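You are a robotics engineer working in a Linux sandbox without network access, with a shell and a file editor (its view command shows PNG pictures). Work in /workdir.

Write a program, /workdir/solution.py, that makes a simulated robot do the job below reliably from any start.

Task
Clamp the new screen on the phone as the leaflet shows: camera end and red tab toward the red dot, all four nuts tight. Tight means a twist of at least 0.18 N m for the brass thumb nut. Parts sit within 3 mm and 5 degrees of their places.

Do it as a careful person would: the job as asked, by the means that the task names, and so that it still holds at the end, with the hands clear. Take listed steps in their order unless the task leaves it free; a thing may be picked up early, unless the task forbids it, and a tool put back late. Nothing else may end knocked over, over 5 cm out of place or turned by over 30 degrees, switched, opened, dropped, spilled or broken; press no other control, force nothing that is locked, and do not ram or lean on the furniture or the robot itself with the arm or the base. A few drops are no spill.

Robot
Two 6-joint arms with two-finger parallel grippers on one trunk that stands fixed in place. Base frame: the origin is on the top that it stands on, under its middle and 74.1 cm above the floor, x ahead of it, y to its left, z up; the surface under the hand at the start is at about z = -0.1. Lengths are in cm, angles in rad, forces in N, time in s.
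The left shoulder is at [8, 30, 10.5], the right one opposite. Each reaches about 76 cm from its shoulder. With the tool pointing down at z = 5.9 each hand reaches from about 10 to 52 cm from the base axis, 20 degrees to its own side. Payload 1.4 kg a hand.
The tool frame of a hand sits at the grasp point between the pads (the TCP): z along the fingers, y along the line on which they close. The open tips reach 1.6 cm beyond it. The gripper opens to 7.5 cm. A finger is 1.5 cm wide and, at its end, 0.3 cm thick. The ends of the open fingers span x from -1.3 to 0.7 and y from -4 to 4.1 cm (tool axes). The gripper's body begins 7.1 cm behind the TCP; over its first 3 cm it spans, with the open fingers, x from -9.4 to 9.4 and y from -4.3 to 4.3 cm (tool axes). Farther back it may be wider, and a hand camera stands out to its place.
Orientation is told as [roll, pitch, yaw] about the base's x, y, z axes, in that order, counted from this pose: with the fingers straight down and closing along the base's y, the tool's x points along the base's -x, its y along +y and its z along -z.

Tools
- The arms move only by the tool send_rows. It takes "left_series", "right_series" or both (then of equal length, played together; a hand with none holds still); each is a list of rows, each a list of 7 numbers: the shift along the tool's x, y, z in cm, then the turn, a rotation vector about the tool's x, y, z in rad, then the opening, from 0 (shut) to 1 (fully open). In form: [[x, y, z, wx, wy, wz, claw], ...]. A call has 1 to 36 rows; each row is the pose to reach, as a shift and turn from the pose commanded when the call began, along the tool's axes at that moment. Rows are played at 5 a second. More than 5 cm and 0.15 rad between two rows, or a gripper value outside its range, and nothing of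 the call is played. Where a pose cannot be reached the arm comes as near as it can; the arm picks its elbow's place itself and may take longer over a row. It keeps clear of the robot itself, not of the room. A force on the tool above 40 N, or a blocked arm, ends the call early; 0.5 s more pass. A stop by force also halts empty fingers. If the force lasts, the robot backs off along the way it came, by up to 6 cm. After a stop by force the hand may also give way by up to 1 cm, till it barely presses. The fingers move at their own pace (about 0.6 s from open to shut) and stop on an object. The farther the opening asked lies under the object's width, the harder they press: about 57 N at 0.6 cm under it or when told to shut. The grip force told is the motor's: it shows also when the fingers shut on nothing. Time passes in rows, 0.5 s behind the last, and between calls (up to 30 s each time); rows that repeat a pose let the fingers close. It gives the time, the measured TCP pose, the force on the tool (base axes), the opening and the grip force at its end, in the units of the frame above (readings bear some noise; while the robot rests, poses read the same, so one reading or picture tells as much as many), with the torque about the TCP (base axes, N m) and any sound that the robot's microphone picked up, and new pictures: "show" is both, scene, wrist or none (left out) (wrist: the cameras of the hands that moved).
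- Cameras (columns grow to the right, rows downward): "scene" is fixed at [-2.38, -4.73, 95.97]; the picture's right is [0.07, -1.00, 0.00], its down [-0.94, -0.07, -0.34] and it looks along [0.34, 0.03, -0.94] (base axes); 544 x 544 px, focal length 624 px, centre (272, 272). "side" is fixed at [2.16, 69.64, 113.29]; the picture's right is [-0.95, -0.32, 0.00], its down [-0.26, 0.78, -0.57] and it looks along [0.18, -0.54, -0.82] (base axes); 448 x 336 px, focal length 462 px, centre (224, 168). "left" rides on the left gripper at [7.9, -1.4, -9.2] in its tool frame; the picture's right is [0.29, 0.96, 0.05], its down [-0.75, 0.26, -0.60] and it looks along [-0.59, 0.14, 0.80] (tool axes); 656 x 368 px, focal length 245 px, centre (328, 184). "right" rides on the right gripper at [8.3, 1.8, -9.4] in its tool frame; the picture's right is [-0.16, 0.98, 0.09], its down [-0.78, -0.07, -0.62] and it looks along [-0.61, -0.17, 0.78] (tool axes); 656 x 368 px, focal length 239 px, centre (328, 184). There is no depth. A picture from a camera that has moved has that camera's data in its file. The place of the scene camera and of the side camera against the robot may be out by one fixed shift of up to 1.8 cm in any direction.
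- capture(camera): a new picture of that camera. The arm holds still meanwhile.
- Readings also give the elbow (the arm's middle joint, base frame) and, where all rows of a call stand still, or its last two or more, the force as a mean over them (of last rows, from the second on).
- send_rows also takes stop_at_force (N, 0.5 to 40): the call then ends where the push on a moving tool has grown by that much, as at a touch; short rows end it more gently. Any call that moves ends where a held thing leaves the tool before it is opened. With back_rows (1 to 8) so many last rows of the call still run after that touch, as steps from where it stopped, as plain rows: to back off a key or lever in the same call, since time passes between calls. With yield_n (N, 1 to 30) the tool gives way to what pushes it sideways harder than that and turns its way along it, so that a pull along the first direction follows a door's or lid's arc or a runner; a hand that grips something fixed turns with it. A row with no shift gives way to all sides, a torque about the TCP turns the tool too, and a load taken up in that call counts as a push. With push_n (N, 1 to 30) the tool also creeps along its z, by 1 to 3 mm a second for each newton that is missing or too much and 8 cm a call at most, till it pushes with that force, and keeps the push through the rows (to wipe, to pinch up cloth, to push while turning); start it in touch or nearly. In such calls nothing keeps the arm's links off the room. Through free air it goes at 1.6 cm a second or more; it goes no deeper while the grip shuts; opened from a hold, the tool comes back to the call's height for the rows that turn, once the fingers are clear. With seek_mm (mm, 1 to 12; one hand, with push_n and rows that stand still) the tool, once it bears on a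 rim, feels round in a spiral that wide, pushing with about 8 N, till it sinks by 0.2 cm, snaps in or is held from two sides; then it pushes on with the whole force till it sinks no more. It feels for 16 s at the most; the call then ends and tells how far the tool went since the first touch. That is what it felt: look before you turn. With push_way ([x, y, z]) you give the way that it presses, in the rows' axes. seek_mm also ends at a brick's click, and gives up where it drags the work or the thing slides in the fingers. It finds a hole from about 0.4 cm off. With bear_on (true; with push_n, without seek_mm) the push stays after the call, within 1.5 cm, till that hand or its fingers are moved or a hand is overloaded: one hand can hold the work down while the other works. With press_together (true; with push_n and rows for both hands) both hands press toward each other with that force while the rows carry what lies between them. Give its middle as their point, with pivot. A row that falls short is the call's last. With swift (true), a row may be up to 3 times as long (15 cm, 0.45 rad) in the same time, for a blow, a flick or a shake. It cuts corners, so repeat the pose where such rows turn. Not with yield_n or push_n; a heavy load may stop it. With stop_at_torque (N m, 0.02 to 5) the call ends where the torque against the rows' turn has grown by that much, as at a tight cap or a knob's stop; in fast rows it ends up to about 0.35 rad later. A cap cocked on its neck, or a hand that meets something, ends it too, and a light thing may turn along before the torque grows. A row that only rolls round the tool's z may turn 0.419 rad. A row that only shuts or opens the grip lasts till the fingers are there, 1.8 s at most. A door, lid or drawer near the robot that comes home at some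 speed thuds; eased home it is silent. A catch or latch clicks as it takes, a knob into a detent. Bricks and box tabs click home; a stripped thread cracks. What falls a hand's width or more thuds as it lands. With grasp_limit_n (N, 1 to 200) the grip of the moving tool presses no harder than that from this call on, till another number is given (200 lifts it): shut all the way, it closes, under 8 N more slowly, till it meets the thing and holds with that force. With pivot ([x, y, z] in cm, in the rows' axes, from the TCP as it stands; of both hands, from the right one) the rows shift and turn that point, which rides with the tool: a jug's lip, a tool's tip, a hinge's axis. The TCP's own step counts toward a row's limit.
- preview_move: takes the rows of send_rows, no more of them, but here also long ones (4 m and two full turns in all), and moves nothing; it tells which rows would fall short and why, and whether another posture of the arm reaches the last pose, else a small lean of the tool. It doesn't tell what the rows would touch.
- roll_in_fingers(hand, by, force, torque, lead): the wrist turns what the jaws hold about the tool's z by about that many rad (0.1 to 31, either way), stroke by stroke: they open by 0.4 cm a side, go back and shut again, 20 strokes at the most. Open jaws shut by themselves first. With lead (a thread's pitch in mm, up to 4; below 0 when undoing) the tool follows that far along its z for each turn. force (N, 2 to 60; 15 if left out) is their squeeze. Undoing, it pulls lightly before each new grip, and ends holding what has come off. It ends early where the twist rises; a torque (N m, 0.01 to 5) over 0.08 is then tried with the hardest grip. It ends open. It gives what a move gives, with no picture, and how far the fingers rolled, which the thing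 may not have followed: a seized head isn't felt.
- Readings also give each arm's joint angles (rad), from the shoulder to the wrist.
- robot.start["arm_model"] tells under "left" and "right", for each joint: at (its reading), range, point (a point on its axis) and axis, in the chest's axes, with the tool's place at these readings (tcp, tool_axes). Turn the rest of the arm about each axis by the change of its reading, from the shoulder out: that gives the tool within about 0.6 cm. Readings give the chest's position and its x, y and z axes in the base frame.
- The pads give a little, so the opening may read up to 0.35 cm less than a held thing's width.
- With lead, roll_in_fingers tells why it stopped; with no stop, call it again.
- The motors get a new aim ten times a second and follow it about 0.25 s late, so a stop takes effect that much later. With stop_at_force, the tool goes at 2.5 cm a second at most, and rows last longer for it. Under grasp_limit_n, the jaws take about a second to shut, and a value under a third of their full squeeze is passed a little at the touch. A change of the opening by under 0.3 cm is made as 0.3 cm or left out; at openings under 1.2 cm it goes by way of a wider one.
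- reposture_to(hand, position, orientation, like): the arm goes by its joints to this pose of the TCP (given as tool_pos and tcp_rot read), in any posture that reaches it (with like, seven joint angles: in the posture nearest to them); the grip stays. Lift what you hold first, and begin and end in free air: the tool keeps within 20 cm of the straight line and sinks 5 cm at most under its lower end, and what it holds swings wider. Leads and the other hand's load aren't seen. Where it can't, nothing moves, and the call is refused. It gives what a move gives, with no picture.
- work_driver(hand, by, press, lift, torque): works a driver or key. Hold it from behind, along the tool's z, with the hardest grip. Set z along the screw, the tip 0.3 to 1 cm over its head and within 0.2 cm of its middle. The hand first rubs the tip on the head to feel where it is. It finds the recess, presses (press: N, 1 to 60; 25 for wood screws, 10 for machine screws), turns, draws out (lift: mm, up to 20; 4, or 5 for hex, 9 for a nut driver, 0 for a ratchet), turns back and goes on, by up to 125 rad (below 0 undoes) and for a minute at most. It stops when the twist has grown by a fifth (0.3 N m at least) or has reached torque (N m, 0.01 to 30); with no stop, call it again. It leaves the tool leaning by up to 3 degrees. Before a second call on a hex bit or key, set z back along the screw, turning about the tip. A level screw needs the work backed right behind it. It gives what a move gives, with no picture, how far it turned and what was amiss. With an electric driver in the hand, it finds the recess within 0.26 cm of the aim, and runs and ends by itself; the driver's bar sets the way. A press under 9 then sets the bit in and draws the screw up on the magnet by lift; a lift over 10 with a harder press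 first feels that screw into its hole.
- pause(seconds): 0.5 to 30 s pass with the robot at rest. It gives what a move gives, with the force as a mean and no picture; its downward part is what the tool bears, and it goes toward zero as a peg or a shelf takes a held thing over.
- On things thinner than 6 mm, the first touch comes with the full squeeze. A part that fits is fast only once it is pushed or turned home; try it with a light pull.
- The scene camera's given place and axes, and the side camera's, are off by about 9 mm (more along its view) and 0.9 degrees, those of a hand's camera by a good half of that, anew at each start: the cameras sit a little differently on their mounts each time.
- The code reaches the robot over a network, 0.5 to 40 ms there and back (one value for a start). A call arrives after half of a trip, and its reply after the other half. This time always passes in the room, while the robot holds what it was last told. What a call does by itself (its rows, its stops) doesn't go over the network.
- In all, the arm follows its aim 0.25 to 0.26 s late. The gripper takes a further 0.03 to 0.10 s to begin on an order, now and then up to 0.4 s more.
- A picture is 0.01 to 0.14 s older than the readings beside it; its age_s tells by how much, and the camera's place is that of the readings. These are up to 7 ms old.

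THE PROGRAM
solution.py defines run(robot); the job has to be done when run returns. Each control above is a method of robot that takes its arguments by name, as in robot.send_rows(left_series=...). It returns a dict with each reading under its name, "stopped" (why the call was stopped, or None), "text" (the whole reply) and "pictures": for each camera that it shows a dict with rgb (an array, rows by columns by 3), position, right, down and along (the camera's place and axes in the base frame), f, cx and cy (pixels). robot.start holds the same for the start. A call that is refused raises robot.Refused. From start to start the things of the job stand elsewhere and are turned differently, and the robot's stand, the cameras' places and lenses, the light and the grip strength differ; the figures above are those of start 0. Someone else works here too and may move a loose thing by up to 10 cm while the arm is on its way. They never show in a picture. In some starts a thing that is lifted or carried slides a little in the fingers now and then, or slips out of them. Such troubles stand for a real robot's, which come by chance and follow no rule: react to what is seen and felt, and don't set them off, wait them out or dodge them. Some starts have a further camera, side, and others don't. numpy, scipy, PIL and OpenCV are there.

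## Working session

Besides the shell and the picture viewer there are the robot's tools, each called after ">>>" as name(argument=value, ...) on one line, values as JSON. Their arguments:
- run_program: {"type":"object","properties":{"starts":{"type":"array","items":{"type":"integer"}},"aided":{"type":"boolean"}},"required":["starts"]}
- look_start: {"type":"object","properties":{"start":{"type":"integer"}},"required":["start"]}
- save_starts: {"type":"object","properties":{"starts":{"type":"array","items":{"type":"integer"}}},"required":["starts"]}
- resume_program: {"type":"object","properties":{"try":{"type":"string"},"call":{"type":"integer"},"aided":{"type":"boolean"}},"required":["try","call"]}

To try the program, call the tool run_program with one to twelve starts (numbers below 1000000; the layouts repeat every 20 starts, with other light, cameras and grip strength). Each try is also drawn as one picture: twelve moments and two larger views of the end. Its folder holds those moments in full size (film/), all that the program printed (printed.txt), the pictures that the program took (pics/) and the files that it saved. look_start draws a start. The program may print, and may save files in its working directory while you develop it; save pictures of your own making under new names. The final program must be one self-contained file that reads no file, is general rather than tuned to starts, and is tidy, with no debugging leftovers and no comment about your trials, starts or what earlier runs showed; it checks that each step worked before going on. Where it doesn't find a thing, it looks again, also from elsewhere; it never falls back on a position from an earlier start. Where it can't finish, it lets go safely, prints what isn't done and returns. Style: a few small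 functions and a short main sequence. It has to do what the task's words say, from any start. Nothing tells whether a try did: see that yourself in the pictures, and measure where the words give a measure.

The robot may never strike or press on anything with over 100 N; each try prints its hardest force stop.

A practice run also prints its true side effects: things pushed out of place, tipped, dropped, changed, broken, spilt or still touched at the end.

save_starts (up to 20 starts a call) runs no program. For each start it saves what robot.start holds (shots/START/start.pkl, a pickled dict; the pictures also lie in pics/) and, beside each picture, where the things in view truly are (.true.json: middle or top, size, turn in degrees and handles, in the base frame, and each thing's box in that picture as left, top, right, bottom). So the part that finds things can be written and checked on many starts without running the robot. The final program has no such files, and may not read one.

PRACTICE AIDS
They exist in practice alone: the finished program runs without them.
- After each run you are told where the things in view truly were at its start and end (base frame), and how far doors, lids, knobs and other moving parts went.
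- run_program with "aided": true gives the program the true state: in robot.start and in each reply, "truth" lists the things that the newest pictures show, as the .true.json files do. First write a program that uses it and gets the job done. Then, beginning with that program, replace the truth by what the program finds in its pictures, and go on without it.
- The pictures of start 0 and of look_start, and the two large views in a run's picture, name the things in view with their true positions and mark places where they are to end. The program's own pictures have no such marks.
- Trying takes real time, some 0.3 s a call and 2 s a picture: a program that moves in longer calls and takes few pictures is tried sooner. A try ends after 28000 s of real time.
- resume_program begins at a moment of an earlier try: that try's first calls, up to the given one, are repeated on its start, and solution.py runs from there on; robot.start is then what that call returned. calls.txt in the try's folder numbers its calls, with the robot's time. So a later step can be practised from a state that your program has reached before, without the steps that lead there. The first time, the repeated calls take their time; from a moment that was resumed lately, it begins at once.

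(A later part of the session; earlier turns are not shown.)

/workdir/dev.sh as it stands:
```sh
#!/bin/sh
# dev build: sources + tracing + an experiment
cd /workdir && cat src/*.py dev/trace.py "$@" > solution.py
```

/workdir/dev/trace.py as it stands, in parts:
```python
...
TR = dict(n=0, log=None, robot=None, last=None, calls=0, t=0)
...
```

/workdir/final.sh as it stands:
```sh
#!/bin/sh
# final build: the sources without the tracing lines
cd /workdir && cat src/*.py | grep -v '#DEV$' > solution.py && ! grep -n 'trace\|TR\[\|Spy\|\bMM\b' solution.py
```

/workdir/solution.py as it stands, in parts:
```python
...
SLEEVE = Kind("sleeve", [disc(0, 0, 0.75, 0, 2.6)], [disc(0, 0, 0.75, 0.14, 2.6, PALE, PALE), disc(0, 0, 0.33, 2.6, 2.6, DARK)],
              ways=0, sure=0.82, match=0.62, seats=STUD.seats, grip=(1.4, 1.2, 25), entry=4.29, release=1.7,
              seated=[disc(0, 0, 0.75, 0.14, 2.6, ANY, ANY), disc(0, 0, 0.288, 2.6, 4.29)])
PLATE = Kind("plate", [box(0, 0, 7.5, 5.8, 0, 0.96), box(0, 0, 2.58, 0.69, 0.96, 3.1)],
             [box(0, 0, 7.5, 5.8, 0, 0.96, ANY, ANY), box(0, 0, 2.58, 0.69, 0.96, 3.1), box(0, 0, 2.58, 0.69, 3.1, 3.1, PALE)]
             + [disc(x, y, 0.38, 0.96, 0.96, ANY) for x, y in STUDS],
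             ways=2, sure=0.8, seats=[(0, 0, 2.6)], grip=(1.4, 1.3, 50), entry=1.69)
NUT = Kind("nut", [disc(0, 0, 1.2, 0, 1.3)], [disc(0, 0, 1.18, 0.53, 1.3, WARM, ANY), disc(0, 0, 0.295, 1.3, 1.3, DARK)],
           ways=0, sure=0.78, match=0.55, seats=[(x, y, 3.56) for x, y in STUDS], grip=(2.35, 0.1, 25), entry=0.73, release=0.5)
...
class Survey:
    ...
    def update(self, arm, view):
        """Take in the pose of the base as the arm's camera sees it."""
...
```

>>> run_program(starts=[100,101,102,103,104,105,106,107,108,109,110,111])

```text
start 100: the program ran to its end; ended at 1776 s after 1187 calls; force stops 0; side effects: none; picture: runs/040_start100/film.png
truly, at the start (base frame, cm): press base middle [24.8, 5.1, 2.5], turned -131.0 degrees; screenless phone middle [24.7, 23.9, 1.7], turned -179.0 degrees; red-tabbed screen middle [22.8, 32.3, 1.5], turned -166.0 degrees; orange press pad middle [42.3, 21.8, 0.3], turned -59.0 degrees; press plate middle [43.1, 4.3, 1.3], turned -94.0 degrees; white stop sleeve middle [19.5, -18.3, 1.1], turned 99.0 degrees; white stop sleeve middle [36.3, -24.1, 1.1], turned 125.0 degrees; white stop sleeve middle [27.9, -14.1, 1.1], turned -25.0 degrees; white stop sleeve middle [49.7, -13.3, 1.1], turned 177.0 degrees; brass thumb nut middle [36.5, -11.2, 0.5], turned 141.0 degrees; brass thumb nut middle [44.7, -13.9, 0.5], turned 37.0 degrees; brass thumb nut middle [61.8, -15.3, 0.5], turned 41.0 degrees; brass thumb nut middle [44.7, -9.6, 0.5], turned 28.0 degrees; screen press leaflet middle [60.7, 11.3, 12.9], turned -77.0 degrees; charge gauge middle [20.6, 48.8, 1.2], turned -78.0 degrees; torch block middle [24.4, 52.5, 0.6], turned -156.0 degrees
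truly, at the end (base frame, cm): press base middle [24.8, 5.1, 2.5], turned -130.0 degrees; screenless phone middle [24.8, 5.2, 2.0], turned -130.0 degrees; red-tabbed screen middle [24.7, 5.1, 2.5], turned -130.0 degrees; orange press pad middle [24.8, 5.1, 3.1], turned -131.0 degrees; press plate middle [24.8, 5.2, 5.0], turned -130.0 degrees; white stop sleeve middle [24.5, 11.4, 2.3], turned 37.0 degrees; white stop sleeve middle [31.0, 5.9, 2.3], turned -111.0 degrees; white stop sleeve middle [25.0, -1.2, 2.3], turned 69.0 degrees; white stop sleeve middle [18.5, 4.3, 2.3], turned 60.0 degrees; brass thumb nut middle [25.0, -1.2, 5.1], turned -69.0 degrees; brass thumb nut middle [18.5, 4.4, 5.1], turned 135.0 degrees; brass thumb nut middle [31.0, 5.9, 5.1], turned 145.0 degrees; brass thumb nut middle [24.5, 11.4, 5.1], turned -83.0 degrees; charge gauge middle [20.6, 48.8, 1.2], turned -78.0 degrees; torch block middle [24.4, 52.5, 0.6], turned -156.0 degrees; green button middle [29.6, 56.0, 0.3], turned -120.0 degrees
Trying again, as the nut does not go in.
The screen is clamped and all four nuts are tight.

start 101: the program ran to its end; ended at 1891 s after 1399 calls; force stops 0; side effects: none; picture: runs/040_start101/film.png
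truly, at the start (base frame, cm): press base middle [31.4, 12.2, 2.4], turned -77.0 degrees; screenless phone middle [27.2, 28.8, 1.3], turned -167.0 degrees; red-tabbed screen middle [22.9, 37.0, 1.1], turned 167.0 degrees; orange press pad middle [43.4, 33.6, -0.1], turned -95.0 degrees; press plate middle [45.6, 16.2, 1.1], turned 103.0 degrees; white stop sleeve middle [24.4, -7.0, 0.8], turned -97.0 degrees; white stop sleeve middle [14.6, -1.1, 0.8], turned -116.0 degrees; white stop sleeve middle [30.9, -11.8, 0.8], turned -110.0 degrees; white stop sleeve middle [21.2, 0.8, 0.8], turned -34.0 degrees; brass thumb nut middle [13.3, -22.8, 0.1], turned -146.0 degrees; brass thumb nut middle [15.3, 8.8, 0.1], turned -155.0 degrees; brass thumb nut middle [26.6, -19.6, 0.1], turned -22.0 degrees; brass thumb nut middle [41.3, -6.4, 0.1], turned -29.0 degrees; screen press leaflet middle [62.7, 17.6, 12.1], turned -79.0 degrees; charge gauge middle [23.1, 53.3, 0.8], turned -79.0 degrees; torch block middle [27.3, 57.0, 0.2], turned 167.0 degrees
truly, at the end (base frame, cm): press base middle [31.3, 12.2, 2.4], turned -77.0 degrees; screenless phone middle [31.4, 12.2, 1.9], turned -77.0 degrees; red-tabbed screen middle [31.4, 12.2, 2.3], turned -77.0 degrees; orange press pad middle [31.2, 12.3, 3.0], turned 103.0 degrees; press plate middle [31.3, 12.3, 5.2], turned 103.0 degrees; white stop sleeve middle [27.8, 6.1, 2.2], turned 3.0 degrees; white stop sleeve middle [25.5, 16.2, 2.2], turned -166.0 degrees; white stop sleeve middle [37.0, 8.2, 2.2], turned 146.0 degrees; white stop sleeve middle [34.8, 18.3, 2.2], turned -73.0 degrees; brass thumb nut middle [25.6, 16.2, 5.2], turned 63.0 degrees; brass thumb nut middle [34.8, 18.3, 5.2], turned 21.0 degrees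; brass thumb nut middle [27.8, 6.1, 5.2], turned 141.0 degrees; brass thumb nut middle [37.1, 8.2, 5.2], turned -2.0 degrees; charge gauge middle [23.1, 53.3, 0.8], turned -79.0 degrees; corner guard middle [17.5, 55.9, 0.4], turned -36.0 degrees; corner guard middle [11.1, 50.7, 0.4], turned -90.0 degrees
The screen is clamped and all four nuts are tight.

start 102: the program ran to its end; ended at 1601 s after 1115 calls; force stops 0; side effects: none; picture: runs/040_start102/film.png
truly, at the start (base frame, cm): press base middle [22.5, 12.9, 2.3], turned 6.0 degrees; screenless phone middle [33.2, 26.7, 1.0], turned 163.0 degrees; red-tabbed screen middle [32.8, 39.0, 0.8], turned -178.0 degrees; orange press pad middle [46.8, 29.2, -0.3], turned -94.0 degrees; press plate middle [43.4, 7.3, 0.9], turned -92.0 degrees; white stop sleeve middle [30.8, -0.5, 0.6], turned 125.0 degrees; white stop sleeve middle [26.7, -15.9, 0.6], turned -115.0 degrees; white stop sleeve middle [39.1, -21.2, 0.6], turned -179.0 degrees; white stop sleeve middle [22.3, -3.2, 0.6], turned -42.0 degrees; brass thumb nut middle [15.8, -20.6, -0.1], turned 10.0 degrees; brass thumb nut middle [38.2, -9.8, -0.1], turned 55.0 degrees; brass thumb nut middle [45.8, -8.6, -0.1], turned 93.0 degrees; brass thumb nut middle [52.0, -15.0, -0.1], turned 40.0 degrees; corner guard middle [30.7, 51.7, 0.2], turned -89.0 degrees; charge gauge middle [36.3, 54.1, 0.5], turned -95.0 degrees; torch block middle [40.4, 55.8, -0.1], turned -162.0 degrees
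truly, at the end (base frame, cm): press base middle [22.5, 12.9, 2.3], turned 6.0 degrees; screenless phone middle [22.5, 12.9, 1.7], turned 6.0 degrees; red-tabbed screen middle [22.5, 12.9, 2.2], turned 6.0 degrees; orange press pad middle [22.4, 12.9, 2.9], turned -174.0 degrees; press plate middle [22.5, 13.0, 5.2], turned 6.0 degrees; white stop sleeve middle [27.4, 18.4, 2.1], turned -135.0 degrees; white stop sleeve middle [17.6, 7.4, 2.1], turned -1.0 degrees; white stop sleeve middle [28.3, 8.5, 2.1], turned 64.0 degrees; brass thumb nut middle [27.4, 18.4, 5.3], turned 4.0 degrees; brass thumb nut middle [16.6, 17.4, 5.2], turned 155.0 degrees; brass thumb nut middle [17.6, 7.4, 5.2], turned -151.0 degrees; brass thumb nut middle [28.4, 8.5, 5.3], turned 132.0 degrees; corner guard middle [30.7, 51.7, 0.2], turned -89.0 degrees; corner guard middle [29.1, 58.2, 0.2], turned -130.0 degrees; charge gauge middle [36.3, 54.1, 0.5], turned -95.0 degrees; red fuse middle [36.7, 59.3, 0.4], turned -95.0 degrees
Trying again, as the sleeve is not where it was.
The screen is clamped and all four nuts are tight.

start 103: the program ran to its end; ended at 1614 s after 1081 calls; force stops 0; side effects: none; picture: runs/040_start103/film.png
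truly, at the start (base frame, cm): press base middle [26.0, 5.3, 2.8], turned 3.0 degrees; screenless phone middle [31.1, 18.4, 1.6], turned 167.0 degrees; red-tabbed screen middle [31.8, 27.7, 1.4], turned 178.0 degrees; orange press pad middle [41.6, 29.5, 0.3], turned -89.0 degrees; press plate middle [44.8, 3.3, 1.4], turned -88.0 degrees; white stop sleeve middle [44.4, -7.7, 1.1], turned 171.0 degrees; white stop sleeve middle [42.9, 14.9, 1.1], turned 130.0 degrees; white stop sleeve middle [25.5, -16.9, 1.1], turned -153.0 degrees; white stop sleeve middle [39.0, -23.2, 1.1], turned -105.0 degrees; brass thumb nut middle [12.0, -17.7, 0.4], turned 29.0 degrees; brass thumb nut middle [20.2, 16.1, 0.4], turned 121.0 degrees; brass thumb nut middle [32.7, -7.5, 0.4], turned 79.0 degrees; brass thumb nut middle [26.5, -6.4, 0.4], turned -107.0 degrees; green button middle [37.0, 45.4, 0.2], turned -40.0 degrees; torch block middle [44.3, 45.2, 0.5], turned 149.0 degrees; charge gauge middle [32.1, 45.9, 1.1], turned -91.0 degrees
truly, at the end (base frame, cm): press base middle [26.0, 5.3, 2.8], turned 3.0 degrees; screenless phone middle [26.0, 5.2, 2.3], turned 3.0 degrees; red-tabbed screen middle [26.0, 5.2, 2.8], turned 3.0 degrees; orange press pad middle [26.0, 5.3, 3.4], turned 3.0 degrees; press plate middle [25.9, 5.2, 5.7], turned 3.0 degrees; white stop sleeve middle [20.9, 0.0, 2.6], turned 79.0 degrees; white stop sleeve middle [20.3, 9.9, 2.6], turned -173.0 degrees; white stop sleeve middle [31.6, 0.5, 2.6], turned -38.0 degrees; white stop sleeve middle [31.1, 10.5, 2.6], turned 53.0 degrees; brass thumb nut middle [20.9, 0.0, 5.8], turned -158.0 degrees; brass thumb nut middle [20.4, 9.9, 5.8], turned 131.0 degrees; brass thumb nut middle [31.6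, 0.6, 5.8], turned -123.0 degrees; brass thumb nut middle [31.1, 10.5, 5.8], turned 40.0 degrees; corner guard middle [26.7, 49.2, 0.7], turned -60.0 degrees; corner guard middle [27.4, 43.6, 0.7], turned -47.0 degrees; corner guard middle [21.4, 56.2, 0.7], turned -77.0 degrees
The screen is clamped and all four nuts are tight.

start 104: the program ran to its end; ended at 1911 s after 1267 calls; force stops 0; side effects: none; picture: runs/040_start104/film.png
truly, at the start (base frame, cm): press base middle [18.8, 11.7, 1.9], turned 155.0 degrees; screenless phone middle [26.7, 25.3, 1.0], turned 172.0 degrees; red-tabbed screen middle [27.3, 34.0, 0.8], turned 164.0 degrees; orange press pad middle [36.6, 28.0, -0.3], turned -92.0 degrees; press plate middle [40.6, 6.9, 0.7], turned -93.0 degrees; white stop sleeve middle [32.8, -0.5, 0.4], turned -89.0 degrees; white stop sleeve middle [15.4, -8.2, 0.4], turned 61.0 degrees; white stop sleeve middle [28.5, -9.2, 0.4], turned -157.0 degrees; white stop sleeve middle [22.3, -10.5, 0.4], turned 89.0 degrees; brass thumb nut middle [30.2, -16.6, -0.2], turned -91.0 degrees; brass thumb nut middle [38.5, -5.9, -0.2], turned 18.0 degrees; brass thumb nut middle [27.2, -4.9, -0.2], turned 44.0 degrees; brass thumb nut middle [33.8, -11.7, -0.2], turned 31.0 degrees; green button middle [35.7, 45.5, -0.3], turned -91.0 degrees; torch block middle [36.4, 50.6, 0.0], turned 144.0 degrees; charge gauge middle [27.9, 51.4, 0.5], turned -93.0 degrees
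truly, at the end (base frame, cm): press base middle [18.7, 11.5, 1.9], turned 155.0 degrees; screenless phone middle [18.6, 11.5, 1.4], turned 155.0 degrees; red-tabbed screen middle [18.7, 11.5, 1.8], turned 155.0 degrees; orange press pad middle [18.6, 11.6, 2.4], turned -25.0 degrees; press plate middle [18.6, 11.5, 4.4], turned -26.0 degrees; white stop sleeve middle [24.6, 13.4, 1.7], turned -30.0 degrees; white stop sleeve middle [12.6, 9.7, 1.7], turned -10.0 degrees; white stop sleeve middle [21.0, 5.7, 1.7], turned -50.0 degrees; white stop sleeve middle [16.3, 17.4, 1.7], turned 180.0 degrees; brass thumb nut middle [24.7, 13.4, 4.4], turned 66.0 degrees; brass thumb nut middle [16.3, 17.4, 4.4], turned -148.0 degrees; brass thumb nut middle [21.1, 5.7, 4.4], turned 171.0 degrees; brass thumb nut middle [12.6, 9.6, 4.4], turned -34.0 degrees; corner guard middle [24.1, 47.4, 0.2], turned -92.0 degrees; corner guard middle [22.4, 53.3, 0.2], turned -151.0 degrees; charge gauge middle [27.9, 51.4, 0.5], turned -93.0 degrees
The screen is clamped and all four nuts are tight.

start 105: the program ran to its end; ended at 2021 s after 1387 calls; force stops 0; side effects: none; picture: runs/040_start105/film.png
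truly, at the start (base frame, cm): press base middle [24.9, 3.8, 2.2], turned 16.0 degrees; screenless phone middle [24.4, 22.9, 1.2], turned -178.0 degrees; red-tabbed screen middle [20.0, 30.7, 1.0], turned -163.0 degrees; orange press pad middle [35.2, 30.2, -0.1], turned -67.0 degrees; press plate middle [42.8, 6.2, 1.0], turned -78.0 degrees; white stop sleeve middle [25.7, -28.3, 0.7], turned -138.0 degrees; white stop sleeve middle [40.4, 17.7, 0.7], turned -92.0 degrees; white stop sleeve middle [39.6, -15.4, 0.7], turned -94.0 degrees; white stop sleeve middle [48.3, -18.2, 0.7], turned 38.0 degrees; brass thumb nut middle [40.5, -22.7, 0.0], turned -53.0 degrees; brass thumb nut middle [19.7, -11.9, 0.0], turned 107.0 degrees; brass thumb nut middle [12.2, -4.1, 0.0], turned 113.0 degrees; brass thumb nut middle [31.0, -4.6, 0.0], turned -174.0 degrees; screen press leaflet middle [59.0, 12.8, 11.7], turned -79.0 degrees; charge gauge middle [20.2, 46.8, 0.7], turned -78.0 degrees; lamp lens middle [38.1, 56.4, -0.1], turned -123.0 degrees
truly, at the end (base frame, cm): press base middle [24.9, 3.7, 2.2], turned 15.0 degrees; screenless phone middle [25.0, 3.7, 1.7], turned 15.0 degrees; red-tabbed screen middle [24.9, 3.7, 2.2], turned 16.0 degrees; orange press pad middle [24.9, 3.6, 2.8], turned -164.0 degrees; press plate middle [24.9, 3.7, 4.9], turned -164.0 degrees; white stop sleeve middle [31.0, 0.7, 2.1], turned -164.0 degrees; white stop sleeve middle [18.8, 6.8, 2.1], turned 155.0 degrees; white stop sleeve middle [21.3, -2.0, 2.1], turned 56.0 degrees; brass thumb nut middle [31.0, 0.6, 5.0], turned -164.0 degrees; brass thumb nut middle [18.9, 6.8, 5.0], turned 43.0 degrees; brass thumb nut middle [21.3, -2.1, 5.0], turned 57.0 degrees; brass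 thumb nut middle [28.5, 9.5, 5.0], turned 96.0 degrees; charge gauge middle [20.2, 46.8, 0.7], turned -78.0 degrees; green button middle [25.3, 48.0, -0.2], turned -60.0 degrees; torch block middle [26.2, 52.2, 0.2], turned 161.0 degrees; corner guard middle [7.7, 52.9, 0.4], turned -73.0 degrees
Trying again, as the pad does not go in.
Trying again, as the nut does not go in.
Trying again, as the nut does not go in.
The screen is clamped and all four nuts are tight.

start 106: the program ran to its end; ended at 1666 s after 1160 calls; force stops 0; side effects: none; picture: runs/040_start106/film.png
truly, at the start (base frame, cm): press base middle [28.2, 2.4, 2.4], turned -107.0 degrees; screenless phone middle [51.3, 25.6, -0.3], turned -101.0 degrees; red-tabbed screen middle [33.4, 30.3, 1.0], turned 171.0 degrees; orange press pad middle [32.2, 21.3, 1.4], turned 179.0 degrees; press plate middle [44.2, 2.1, 1.1], turned -103.0 degrees; white stop sleeve middle [10.3, -13.0, 0.7], turned 29.0 degrees; white stop sleeve middle [55.3, -25.1, 0.7], turned -69.0 degrees; white stop sleeve middle [23.9, -18.7, 0.7], turned -136.0 degrees; white stop sleeve middle [26.0, -11.7, 0.7], turned -13.0 degrees; brass thumb nut middle [21.1, -16.1, 0.1], turned 178.0 degrees; brass thumb nut middle [11.9, 8.1, 0.1], turned 130.0 degrees; brass thumb nut middle [15.2, -0.6, 0.1], turned 72.0 degrees; brass thumb nut middle [27.5, -23.1, 0.1], turned -47.0 degrees; green button middle [47.2, 39.6, -0.2], turned -80.0 degrees; charge gauge middle [39.3, 44.7, 0.7], turned -103.0 degrees; corner guard middle [29.1, 40.0, 0.4], turned -108.0 degrees
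truly, at the end (base frame, cm): press base middle [28.2, 2.4, 2.4], turned -107.0 degrees; screenless phone middle [28.2, 2.5, 1.9], turned -107.0 degrees; red-tabbed screen middle [28.2, 2.4, 2.4], turned -107.0 degrees; orange press pad middle [28.3, 2.4, 3.0], turned 73.0 degrees; press plate middle [28.3, 2.5, 5.3], turned -107.0 degrees; white stop sleeve middle [22.0, -1.2, 2.2], turned 124.0 degrees; white stop sleeve middle [25.1, 9.0, 2.2], turned -119.0 degrees; white stop sleeve middle [31.4, -4.1, 2.2], turned -118.0 degrees; brass thumb nut middle [31.4, -4.1, 5.4], turned 72.0 degrees; brass thumb nut middle [34.5, 6.1, 5.4], turned 7.0 degrees; brass thumb nut middle [25.1, 9.0, 5.4], turned -6.0 degrees; brass thumb nut middle [22.0, -1.2, 5.4], turned -111.0 degrees; corner guard middle [28.2, 54.5, 0.4], turned -108.0 degrees; corner guard middle [29.1, 40.0, 0.4], turned -108.0 degrees; corner guard middle [29.9, 61.7, 0.4], turned -47.0 degrees; charge gauge middle [39.3, 44.7, 0.7], turned -103.0 degrees
Trying again, as the left arm was stopped (stopped in row 3 (left hand): the held thing left the tool; the commanded pose is now the measured one).
Trying again, as the sleeve is not where it was.
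Trying again, as the nut does not go in.
Trying again, as the nut does not go in.
The screen is clamped and all four nuts are tight.

start 107: the program ran to its end; ended at 1918 s after 1323 calls; force stops 0; side effects: none; picture: runs/040_start107/film.png
truly, at the start (base frame, cm): press base middle [29.5, -9.8, 2.4], turned 162.0 degrees; screenless phone middle [35.2, 19.0, 1.3], turned 157.0 degrees; red-tabbed screen middle [32.3, 30.0, 1.1], turned 179.0 degrees; orange press pad middle [48.2, 26.5, -0.1], turned -101.0 degrees; press plate middle [45.9, 2.5, 1.1], turned -100.0 degrees; white stop sleeve middle [23.8, -23.1, 0.8], turned -166.0 degrees; white stop sleeve middle [30.8, 3.5, 0.8], turned 14.0 degrees; white stop sleeve middle [21.6, 14.8, 0.8], turned -146.0 degrees; white stop sleeve middle [52.3, 13.6, 0.8], turned 144.0 degrees; brass thumb nut middle [41.9, -16.6, 0.1], turned 92.0 degrees; brass thumb nut middle [18.9, -25.8, 0.1], turned -142.0 degrees; brass thumb nut middle [37.8, -28.6, 0.1], turned 179.0 degrees; brass thumb nut middle [39.3, -21.6, 0.1], turned -39.0 degrees; charge gauge middle [36.9, 46.0, 0.8], turned -95.0 degrees; corner guard middle [32.5, 44.9, 0.5], turned -120.0 degrees; green button middle [49.6, 44.1, -0.1], turned -100.0 degrees
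truly, at the end (base frame, cm): press base middle [29.4, -9.7, 2.4], turned 162.0 degrees; screenless phone middle [29.5, -9.7, 1.8], turned 162.0 degrees; red-tabbed screen middle [29.4, -9.7, 2.3], turned 162.0 degrees; orange press pad middle [29.5, -9.8, 3.0], turned 162.0 degrees; press plate middle [29.4, -9.7, 5.2], turned -18.0 degrees; white stop sleeve middle [32.8, -15.8, 2.2], turned 119.0 degrees; white stop sleeve middle [23.1, -12.7, 2.2], turned -44.0 degrees; white stop sleeve middle [35.8, -6.9, 2.2], turned -47.0 degrees; white stop sleeve middle [26.0, -3.7, 2.2], turned -41.0 degrees; brass thumb nut middle [26.0, -3.7, 5.2], turned -103.0 degrees; brass thumb nut middle [32.8, -15.8, 5.2], turned 61.0 degrees; brass thumb nut middle [23.1, -12.6, 5.2], turned -40.0 degrees; brass thumb nut middle [35.8, -6.9, 5.2], turned 101.0 degrees; corner guard middle [32.5, 44.9, 0.5], turned -120.0 degrees; corner guard middle [32.2, 53.1, 0.5], turned -110.0 degrees; corner guard middle [31.6, 57.7, 0.5], turned -82.0 degrees
Trying again, as the base is not where it was.
The screen is clamped and all four nuts are tight.

start 108: the program ran to its end; ended at 1694 s after 1133 calls; force stops 0; side effects: none; picture: runs/040_start108/film.png
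truly, at the start (base frame, cm): press base middle [30.7, -4.3, 2.6], turned 94.0 degrees; screenless phone middle [27.1, 13.4, 1.6], turned -179.0 degrees; red-tabbed screen middle [28.3, 23.0, 1.4], turned -164.0 degrees; orange press pad middle [42.7, 19.4, 0.3], turned -85.0 degrees; press plate middle [43.7, 3.0, 1.3], turned -85.0 degrees; white stop sleeve middle [30.7, -28.7, 1.0], turned -103.0 degrees; white stop sleeve middle [10.6, 1.1, 1.0], turned -141.0 degrees; white stop sleeve middle [18.6, -13.8, 1.0], turned 56.0 degrees; white stop sleeve middle [29.9, -18.9, 1.0], turned -158.0 degrees; brass thumb nut middle [48.2, -25.2, 0.4], turned -89.0 degrees; brass thumb nut middle [33.0, -39.1, 0.4], turned 7.0 degrees; brass thumb nut middle [31.8, -23.1, 0.4], turned -96.0 degrees; green button middle [37.2, 33.7, 0.3], turned -33.0 degrees; torch block middle [37.7, 39.2, 0.6], turned -152.0 degrees; charge gauge middle [26.2, 37.7, 1.2], turned -84.0 degrees; lamp lens middle [43.6, 44.8, 0.3], turned -86.0 degrees
truly, at the end (base frame, cm): press base middle [30.7, -4.3, 2.6], turned 94.0 degrees; screenless phone middle [30.7, -4.3, 2.0], turned 94.0 degrees; red-tabbed screen middle [30.7, -4.3, 2.5], turned 94.0 degrees; orange press pad middle [30.6, -4.3, 3.1], turned -86.0 degrees; press plate middle [30.8, -4.3, 5.1], turned -87.0 degrees; white stop sleeve middle [34.8, 0.7, 2.4], turned -152.0 degrees; white stop sleeve middle [26.1, 0.2, 2.4], turned -64.0 degrees; white stop sleeve middle [35.4, -8.8, 2.4], turned 129.0 degrees; white stop sleeve middle [26.7, -9.4, 2.4], turned 163.0 degrees; brass thumb nut middle [35.4, -8.8, 5.2], turned -72.0 degrees; brass thumb nut middle [34.8, 0.7, 5.2], turned 167.0 degrees; brass thumb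 nut middle [26.6, -9.4, 5.2], turned 101.0 degrees; brass thumb nut middle [26.0, 0.1, 5.2], turned -7.0 degrees; charging board middle [25.1, 49.0, 1.7], turned -84.0 degrees; corner guard middle [18.4, 42.3, 0.8], turned -85.0 degrees; red fuse middle [25.7, 43.1, 1.1], turned -84.0 degrees
Trying again, as the nut needs another grip.
The screen is clamped and all four nuts are tight.

start 109: the program ran to its end; ended at 1749 s after 1357 calls; force stops 0; side effects: none; picture: runs/040_start109/film.png
truly, at the start (base frame, cm): press base middle [26.0, 14.0, 2.8], turned -78.0 degrees; screenless phone middle [22.3, 32.7, 1.6], turned -161.0 degrees; red-tabbed screen middle [18.7, 42.5, 1.4], turned -175.0 degrees; orange press pad middle [33.4, 43.1, 0.3], turned -90.0 degrees; press plate middle [40.4, 18.9, 1.5], turned -78.0 degrees; white stop sleeve middle [14.3, -9.5, 1.2], turned 15.0 degrees; white stop sleeve middle [43.5, 3.3, 1.2], turned 138.0 degrees; white stop sleeve middle [32.4, -14.5, 1.2], turned -86.0 degrees; white stop sleeve middle [14.5, 0.7, 1.2], turned -175.0 degrees; brass thumb nut middle [11.0, 16.0, 0.5], turned 170.0 degrees; brass thumb nut middle [10.2, -14.3, 0.5], turned -98.0 degrees; brass thumb nut middle [35.6, -0.8, 0.5], turned -41.0 degrees; brass thumb nut middle [28.3, -10.9, 0.5], turned -176.0 degrees; screen press leaflet middle [57.2, 22.5, 13.0], turned -78.0 degrees; green button middle [22.1, 59.8, 0.3], turned -31.0 degrees; charge gauge middle [17.1, 57.7, 1.1], turned -78.0 degrees
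truly, at the end (base frame, cm): press base middle [25.9, 14.0, 2.8], turned -78.0 degrees; screenless phone middle [25.9, 14.0, 2.3], turned -78.0 degrees; red-tabbed screen middle [25.9, 14.0, 2.8], turned -78.0 degrees; orange press pad middle [25.9, 14.0, 3.5], turned -78.0 degrees; press plate middle [26.0, 14.0, 5.7], turned -78.0 degrees; white stop sleeve middle [20.0, 18.1, 2.6], turned 112.0 degrees; white stop sleeve middle [29.5, 20.3, 2.6], turned -47.0 degrees; white stop sleeve middle [31.8, 9.9, 2.6], turned -175.0 degrees; white stop sleeve middle [22.3, 7.8, 2.6], turned 132.0 degrees; brass thumb nut middle [31.9, 9.8, 5.8], turned -68.0 degrees; brass thumb nut middle [29.6, 20.3, 5.8], turned -126.0 degrees; brass thumb nut middle [20.0, 18.2, 5.8], turned 45.0 degrees; brass thumb nut middle [22.3, 7.8, 5.8], turned -58.0 degrees; charge gauge middle [17.1, 57.7, 1.1], turned -78.0 degrees; green button middle [22.1, 59.8, 0.3], turned -31.0 degrees; torch block middle [25.9, 65.0, 0.6], turned -166.0 degrees
Trying again, as the nut does not go in.
The screen is clamped and all four nuts are tight.

start 110: the program ran to its end; ended at 1778 s after 1288 calls; force stops 0; side effects: none; picture: runs/040_start110/film.png
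truly, at the start (base frame, cm): press base middle [25.0, -4.6, 3.0], turned -104.0 degrees; screenless phone middle [29.4, 11.2, 1.8], turned 164.0 degrees; red-tabbed screen middle [29.9, 21.7, 1.6], turned 171.0 degrees; orange press pad middle [40.4, 14.9, 0.5], turned -98.0 degrees; press plate middle [39.2, -11.8, 1.7], turned -104.0 degrees; white stop sleeve middle [15.4, -32.7, 1.3], turned 5.0 degrees; white stop sleeve middle [36.9, -33.6, 1.3], turned 31.0 degrees; white stop sleeve middle [28.2, -24.9, 1.3], turned 56.0 degrees; white stop sleeve middle [13.7, -0.3, 1.3], turned -3.0 degrees; brass thumb nut middle [2.9, -15.9, 0.7], turned -145.0 degrees; brass thumb nut middle [7.2, -9.1, 0.7], turned -58.0 degrees; brass thumb nut middle [18.7, -36.6, 0.7], turned 7.0 degrees; brass thumb nut middle [38.1, 2.4, 0.7], turned 4.0 degrees; charge gauge middle [35.1, 36.7, 1.4], turned -102.0 degrees; green button middle [48.7, 34.6, 0.4], turned -73.0 degrees; red fuse middle [36.2, 42.1, 1.4], turned -102.0 degrees
truly, at the end (base frame, cm): press base middle [24.9, -4.6, 3.0], turned -104.0 degrees; screenless phone middle [24.9, -4.5, 2.5], turned -104.0 degrees; red-tabbed screen middle [24.9, -4.6, 3.0], turned -104.0 degrees; orange press pad middle [25.0, -4.7, 3.6], turned -104.0 degrees; press plate middle [24.9, -4.6, 5.9], turned -104.0 degrees; white stop sleeve middle [30.9, -0.6, 2.8], turned 66.0 degrees; white stop sleeve middle [28.3, -10.9, 2.8], turned 98.0 degrees; white stop sleeve middle [21.5, 1.8, 2.8], turned 2.0 degrees; white stop sleeve middle [18.9, -8.5, 2.8], turned 82.0 degrees; brass thumb nut middle [28.4, -10.9, 5.9], turned 31.0 degrees; brass thumb nut middle [18.9, -8.5, 5.9], turned 139.0 degrees; brass thumb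 nut middle [21.5, 1.7, 5.9], turned -37.0 degrees; brass thumb nut middle [31.0, -0.6, 5.9], turned 159.0 degrees; corner guard middle [32.1, 43.8, 1.0], turned -85.0 degrees; charging board middle [37.4, 48.1, 1.9], turned -102.0 degrees; corner guard middle [29.6, 34.4, 1.0], turned -141.0 degrees
Trying again, as the screen is not held well.
Trying again, as the screen is not where it was.
Trying again, as the screen needs another grip.
Trying again, as the screen needs another grip.
Trying again, as the screen is not held well.
Trying again, as the right arm was stopped (out of reach).
Trying again, as the sleeve needs another grip.
Trying again, as the right arm was stopped (out of reach).
Trying again, as the left arm was stopped (stopped in row 5 (left hand): the held thing left the tool; the commanded pose is now the measured one).
The screen is clamped and all four nuts are tight.

start 111: the program ran to its end; ended at 1544 s after 983 calls; force stops 0; side effects: none; picture: runs/040_start111/film.png
truly, at the start (base frame, cm): press base middle [23.0, -10.5, 2.2], turned -12.0 degrees; screenless phone middle [30.4, 11.1, 1.0], turned 167.0 degrees; red-tabbed screen middle [32.5, 18.7, 0.8], turned 173.0 degrees; orange press pad middle [48.0, 14.4, -0.3], turned -95.0 degrees; press plate middle [44.3, -5.9, 0.8], turned 84.0 degrees; white stop sleeve middle [39.4, -19.7, 0.5], turned 82.0 degrees; white stop sleeve middle [3.7, -15.4, 0.5], turned 46.0 degrees; white stop sleeve middle [36.2, -26.9, 0.5], turned -46.0 degrees; white stop sleeve middle [16.7, 4.9, 0.5], turned 141.0 degrees; brass thumb nut middle [36.4, -22.8, -0.2], turned -82.0 degrees; brass thumb nut middle [30.1, -26.3, -0.2], turned -172.0 degrees; brass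 thumb nut middle [31.2, -37.2, -0.2], turned 167.0 degrees; brass thumb nut middle [24.6, -27.7, -0.2], turned -152.0 degrees; charge gauge middle [34.8, 34.8, 0.6], turned -96.0 degrees; green button middle [48.2, 32.1, -0.4], turned -98.0 degrees; red fuse middle [35.4, 40.7, 0.6], turned -96.0 degrees
truly, at the end (base frame, cm): press base middle [23.0, -10.6, 2.2], turned -12.0 degrees; red-tabbed screen middle [23.1, -10.6, 2.1], turned -12.0 degrees; orange press pad middle [23.0, -10.7, 2.8], turned -12.0 degrees; press plate middle [22.9, -10.6, 5.0], turned 168.0 degrees; white stop sleeve middle [27.2, -16.4, 2.0], turned -169.0 degrees; white stop sleeve middle [18.9, -4.7, 2.0], turned 124.0 degrees; white stop sleeve middle [16.9, -14.2, 2.0], turned -118.0 degrees; white stop sleeve middle [29.2, -7.0, 2.0], turned 32.0 degrees; brass thumb nut middle [16.8, -14.2, 5.1], turned 62.0 degrees; brass thumb nut middle [27.1, -16.5, 5.1], turned -44.0 degrees; brass thumb nut middle [29.2, -7.0, 5.1], turned 85.0 degrees; brass thumb nut middle [18.9, -4.7, 5.1], turned 107.0 degrees; corner guard middle [31.7, 38.9, 0.1], turned -75.0 degrees; corner guard middle [23.9, 33.3, 0.1], turned -137.0 degrees; red fuse middle [35.4, 40.7, 0.6], turned -96.0 degrees; charge gauge middle [34.8, 34.8, 0.6], turned -96.0 degrees
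Trying again, as the right arm was stopped (stopped in row 8 (right hand): the held thing left the tool; the commanded pose is now the measured one).
Trying again, as the screen is not held well.
Trying again, as the screen is not held well.
Trying again, as the screen is not held well.
Trying again, as the right arm was stopped (stopped in row 31 (right hand): the held thing left the tool; the commanded pose is now the measured one).
Trying again, as the right arm was stopped (stopped in row 28 (right hand): the held thing left the tool; the commanded pose is now the measured one).
The screen is clamped and all four nuts are tight.
```

```bash
cd /workdir && cmp solution.py runs/040_start111/solution.py && echo same; ls runs/040_start111 runs/040_start111/film; tail -5 runs/040_start111/calls.txt | cut -c1-300; ls runs | tail -3
```

```text
same
runs/040_start111:
calls.txt
film
film.png
pics
printed.txt
solution.py

runs/040_start111/film:
00_0s.png
01_80s.png
02_148s.png
03_274s.png
04_350s.png
05_473s.png
06_609s.png
07_794s.png
08_887s.png
09_1097s.png
10_1290s.png
11_1544s.png
979 1534.9 s send_rows
980 1536.0 s send_rows
981 1537.2 s send_rows
982 1538.7 s send_rows
983 1543.5 s send_rows
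040_start109
040_start110
040_start111
```

View /workdir/runs/040_start111/film.png

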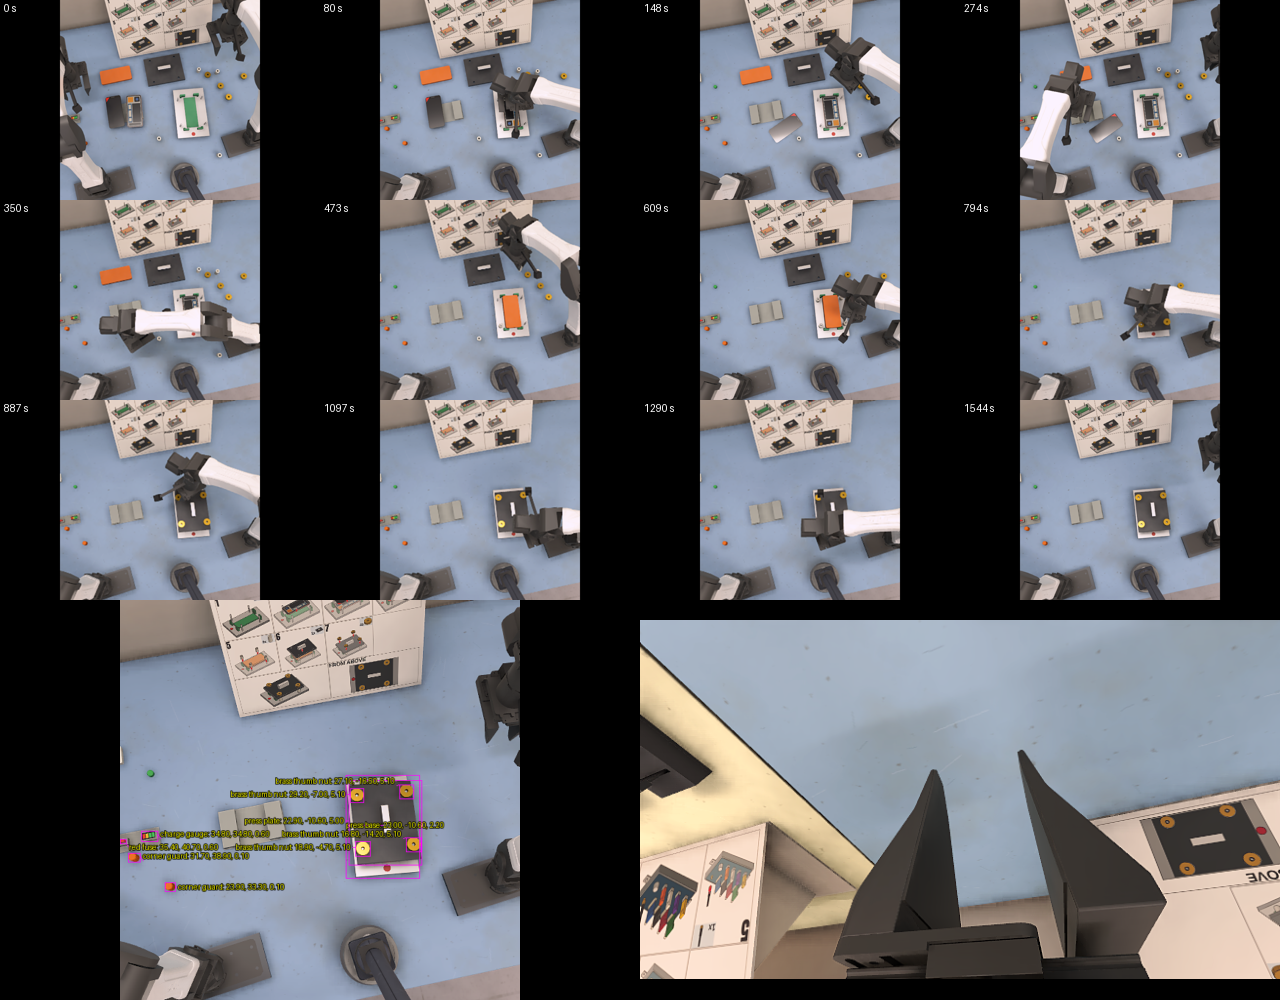

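```bash
cd /workdir && cp solution.py old/solution_040.py && cat > dev/big.py <<'E'
TR.update(skip=True, cap=900)
_bring = bring
def bring(room, kind):
    return True if kind in (SLEEVE, PLATE, NUT) else _bring(room, kind)
E
./dev.sh dev/big.py
```

```text
(no output)
```

>>> run_program(starts=[110,111,105], aided=true)

```text
start 110: the program ran to its end; ended at 264 s after 175 calls; force stops 0; side effects: none; picture: runs/041_start110/film.png
truly, at the start (base frame, cm): press base middle [25.0, -4.6, 3.0], turned -104.0 degrees; screenless phone middle [29.4, 11.2, 1.8], turned 164.0 degrees; red-tabbed screen middle [29.9, 21.7, 1.6], turned 171.0 degrees; orange press pad middle [40.4, 14.9, 0.5], turned -98.0 degrees; press plate middle [39.2, -11.8, 1.7], turned -104.0 degrees; white stop sleeve middle [15.4, -32.7, 1.3], turned 5.0 degrees; white stop sleeve middle [36.9, -33.6, 1.3], turned 31.0 degrees; white stop sleeve middle [28.2, -24.9, 1.3], turned 56.0 degrees; white stop sleeve middle [13.7, -0.3, 1.3], turned -3.0 degrees; brass thumb nut middle [2.9, -15.9, 0.7], turned -145.0 degrees; brass thumb nut middle [7.2, -9.1, 0.7], turned -58.0 degrees; brass thumb nut middle [18.7, -36.6, 0.7], turned 7.0 degrees; brass thumb nut middle [38.1, 2.4, 0.7], turned 4.0 degrees; charge gauge middle [35.1, 36.7, 1.4], turned -102.0 degrees; green button middle [48.7, 34.6, 0.4], turned -73.0 degrees; red fuse middle [36.2, 42.1, 1.4], turned -102.0 degrees
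truly, at the end (base frame, cm): press base middle [25.0, -4.6, 3.0], turned -104.0 degrees; screenless phone middle [25.1, -4.6, 2.5], turned -104.0 degrees; red-tabbed screen middle [25.0, -4.6, 3.0], turned -104.0 degrees; orange press pad middle [25.1, -4.6, 3.6], turned -103.0 degrees; press plate middle [39.2, -11.8, 1.7], turned -104.0 degrees; white stop sleeve middle [15.4, -32.7, 1.3], turned 5.0 degrees; white stop sleeve middle [36.9, -33.6, 1.3], turned 31.0 degrees; white stop sleeve middle [28.2, -24.9, 1.3], turned 56.0 degrees; white stop sleeve middle [13.7, -0.3, 1.3], turned -3.0 degrees; brass thumb nut middle [2.9, -15.9, 0.7], turned -145.0 degrees; brass thumb nut middle [7.2, -9.1, 0.7], turned -58.0 degrees; brass thumb nut middle [18.7, -36.6, 0.7], turned 7.0 degrees; brass thumb nut middle [38.1, 2.4, 0.7], turned 4.0 degrees; corner guard middle [32.1, 43.8, 1.0], turned -85.0 degrees; charging board middle [37.4, 48.1, 1.9], turned -102.0 degrees; corner guard middle [29.6, 34.4, 1.0], turned -141.0 degrees
Trying again, as the screen is not held well.
Trying again, as the screen is not where it was.
Trying again, as the screen needs another grip.
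Trying again, as the screen is not held well.
The screen is clamped and all four nuts are tight.

start 111: the program ran to its end; ended at 478 s after 294 calls; force stops 0; side effects: none; picture: runs/041_start111/film.png
truly, at the start (base frame, cm): press base middle [23.0, -10.5, 2.2], turned -12.0 degrees; screenless phone middle [30.4, 11.1, 1.0], turned 167.0 degrees; red-tabbed screen middle [32.5, 18.7, 0.8], turned 173.0 degrees; orange press pad middle [48.0, 14.4, -0.3], turned -95.0 degrees; press plate middle [44.3, -5.9, 0.8], turned 84.0 degrees; white stop sleeve middle [39.4, -19.7, 0.5], turned 82.0 degrees; white stop sleeve middle [3.7, -15.4, 0.5], turned 46.0 degrees; white stop sleeve middle [36.2, -26.9, 0.5], turned -46.0 degrees; white stop sleeve middle [16.7, 4.9, 0.5], turned 141.0 degrees; brass thumb nut middle [36.4, -22.8, -0.2], turned -82.0 degrees; brass thumb nut middle [30.1, -26.3, -0.2], turned -172.0 degrees; brass thumb nut middle [31.2, -37.2, -0.2], turned 167.0 degrees; brass thumb nut middle [24.6, -27.7, -0.2], turned -152.0 degrees; charge gauge middle [34.8, 34.8, 0.6], turned -96.0 degrees; green button middle [48.2, 32.1, -0.4], turned -98.0 degrees; red fuse middle [35.4, 40.7, 0.6], turned -96.0 degrees
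truly, at the end (base frame, cm): press base middle [23.0, -10.5, 2.2], turned -12.0 degrees; screenless phone middle [23.1, -10.6, 1.6], turned -12.0 degrees; red-tabbed screen middle [23.1, -10.6, 2.1], turned -12.0 degrees; orange press pad middle [23.0, -10.5, 2.8], turned -12.0 degrees; press plate middle [44.3, -5.9, 0.8], turned 84.0 degrees; white stop sleeve middle [39.4, -19.7, 0.5], turned 82.0 degrees; white stop sleeve middle [3.7, -15.4, 0.5], turned 46.0 degrees; white stop sleeve middle [36.2, -26.9, 0.5], turned -46.0 degrees; white stop sleeve middle [16.7, 4.9, 0.5], turned 141.0 degrees; brass thumb nut middle [36.4, -22.8, -0.2], turned -82.0 degrees; brass thumb nut middle [30.1, -26.3, -0.2], turned -172.0 degrees; brass thumb nut middle [31.2, -37.2, -0.2], turned 167.0 degrees; brass thumb nut middle [24.6, -27.7, -0.2], turned -152.0 degrees; corner guard middle [31.7, 38.9, 0.1], turned -75.0 degrees; corner guard middle [23.9, 33.3, 0.1], turned -137.0 degrees; red fuse middle [35.4, 40.7, 0.6], turned -96.0 degrees
Trying again, as the left arm was stopped (stopped in row 5 (left hand): the held thing left the tool; the commanded pose is now the measured one).
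Trying again, as the right arm was stopped (stopped in row 29 (right hand): the held thing left the tool; the commanded pose is now the measured one).
Trying again, as the screen is not held well.
Trying again, as the screen is not held well.
Trying again, as the screen is not held well.
Trying again, as the screen is not held well.
Trying again, as the screen is not held well.
Trying again, as the screen is not held well.
The screen is clamped and all four nuts are tight.

start 105: the program ran to its end; ended at 198 s after 145 calls; force stops 0; side effects: none; picture: runs/041_start105/film.png
truly, at the start (base frame, cm): press base middle [24.9, 3.8, 2.2], turned 16.0 degrees; screenless phone middle [24.4, 22.9, 1.2], turned -178.0 degrees; red-tabbed screen middle [20.0, 30.7, 1.0], turned -163.0 degrees; orange press pad middle [35.2, 30.2, -0.1], turned -67.0 degrees; press plate middle [42.8, 6.2, 1.0], turned -78.0 degrees; white stop sleeve middle [25.7, -28.3, 0.7], turned -138.0 degrees; white stop sleeve middle [40.4, 17.7, 0.7], turned -92.0 degrees; white stop sleeve middle [39.6, -15.4, 0.7], turned -94.0 degrees; white stop sleeve middle [48.3, -18.2, 0.7], turned 38.0 degrees; brass thumb nut middle [40.5, -22.7, 0.0], turned -53.0 degrees; brass thumb nut middle [19.7, -11.9, 0.0], turned 107.0 degrees; brass thumb nut middle [12.2, -4.1, 0.0], turned 113.0 degrees; brass thumb nut middle [31.0, -4.6, 0.0], turned -174.0 degrees; screen press leaflet middle [59.0, 12.8, 11.7], turned -79.0 degrees; charge gauge middle [20.2, 46.8, 0.7], turned -78.0 degrees; lamp lens middle [38.1, 56.4, -0.1], turned -123.0 degrees
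truly, at the end (base frame, cm): press base middle [24.9, 3.8, 2.2], turned 16.0 degrees; screenless phone middle [24.9, 3.7, 1.7], turned 16.0 degrees; red-tabbed screen middle [24.9, 3.7, 2.2], turned 16.0 degrees; orange press pad middle [24.8, 3.9, 2.9], turned 16.0 degrees; press plate middle [42.8, 6.2, 1.0], turned -78.0 degrees; white stop sleeve middle [25.7, -28.3, 0.7], turned -138.0 degrees; white stop sleeve middle [40.4, 17.7, 0.7], turned -92.0 degrees; white stop sleeve middle [39.6, -15.4, 0.7], turned -94.0 degrees; white stop sleeve middle [48.3, -18.2, 0.7], turned 38.0 degrees; brass thumb nut middle [40.5, -22.7, 0.0], turned -53.0 degrees; brass thumb nut middle [19.7, -11.9, 0.0], turned 107.0 degrees; brass thumb nut middle [12.2, -4.1, 0.0], turned 113.0 degrees; brass thumb nut middle [31.0, -4.6, 0.0], turned -174.0 degrees; charge gauge middle [20.2, 46.8, 0.7], turned -78.0 degrees; green button middle [25.3, 48.0, -0.2], turned -60.0 degrees; torch block middle [26.2, 52.2, 0.2], turned 161.0 degrees
The screen is clamped and all four nuts are tight.
```

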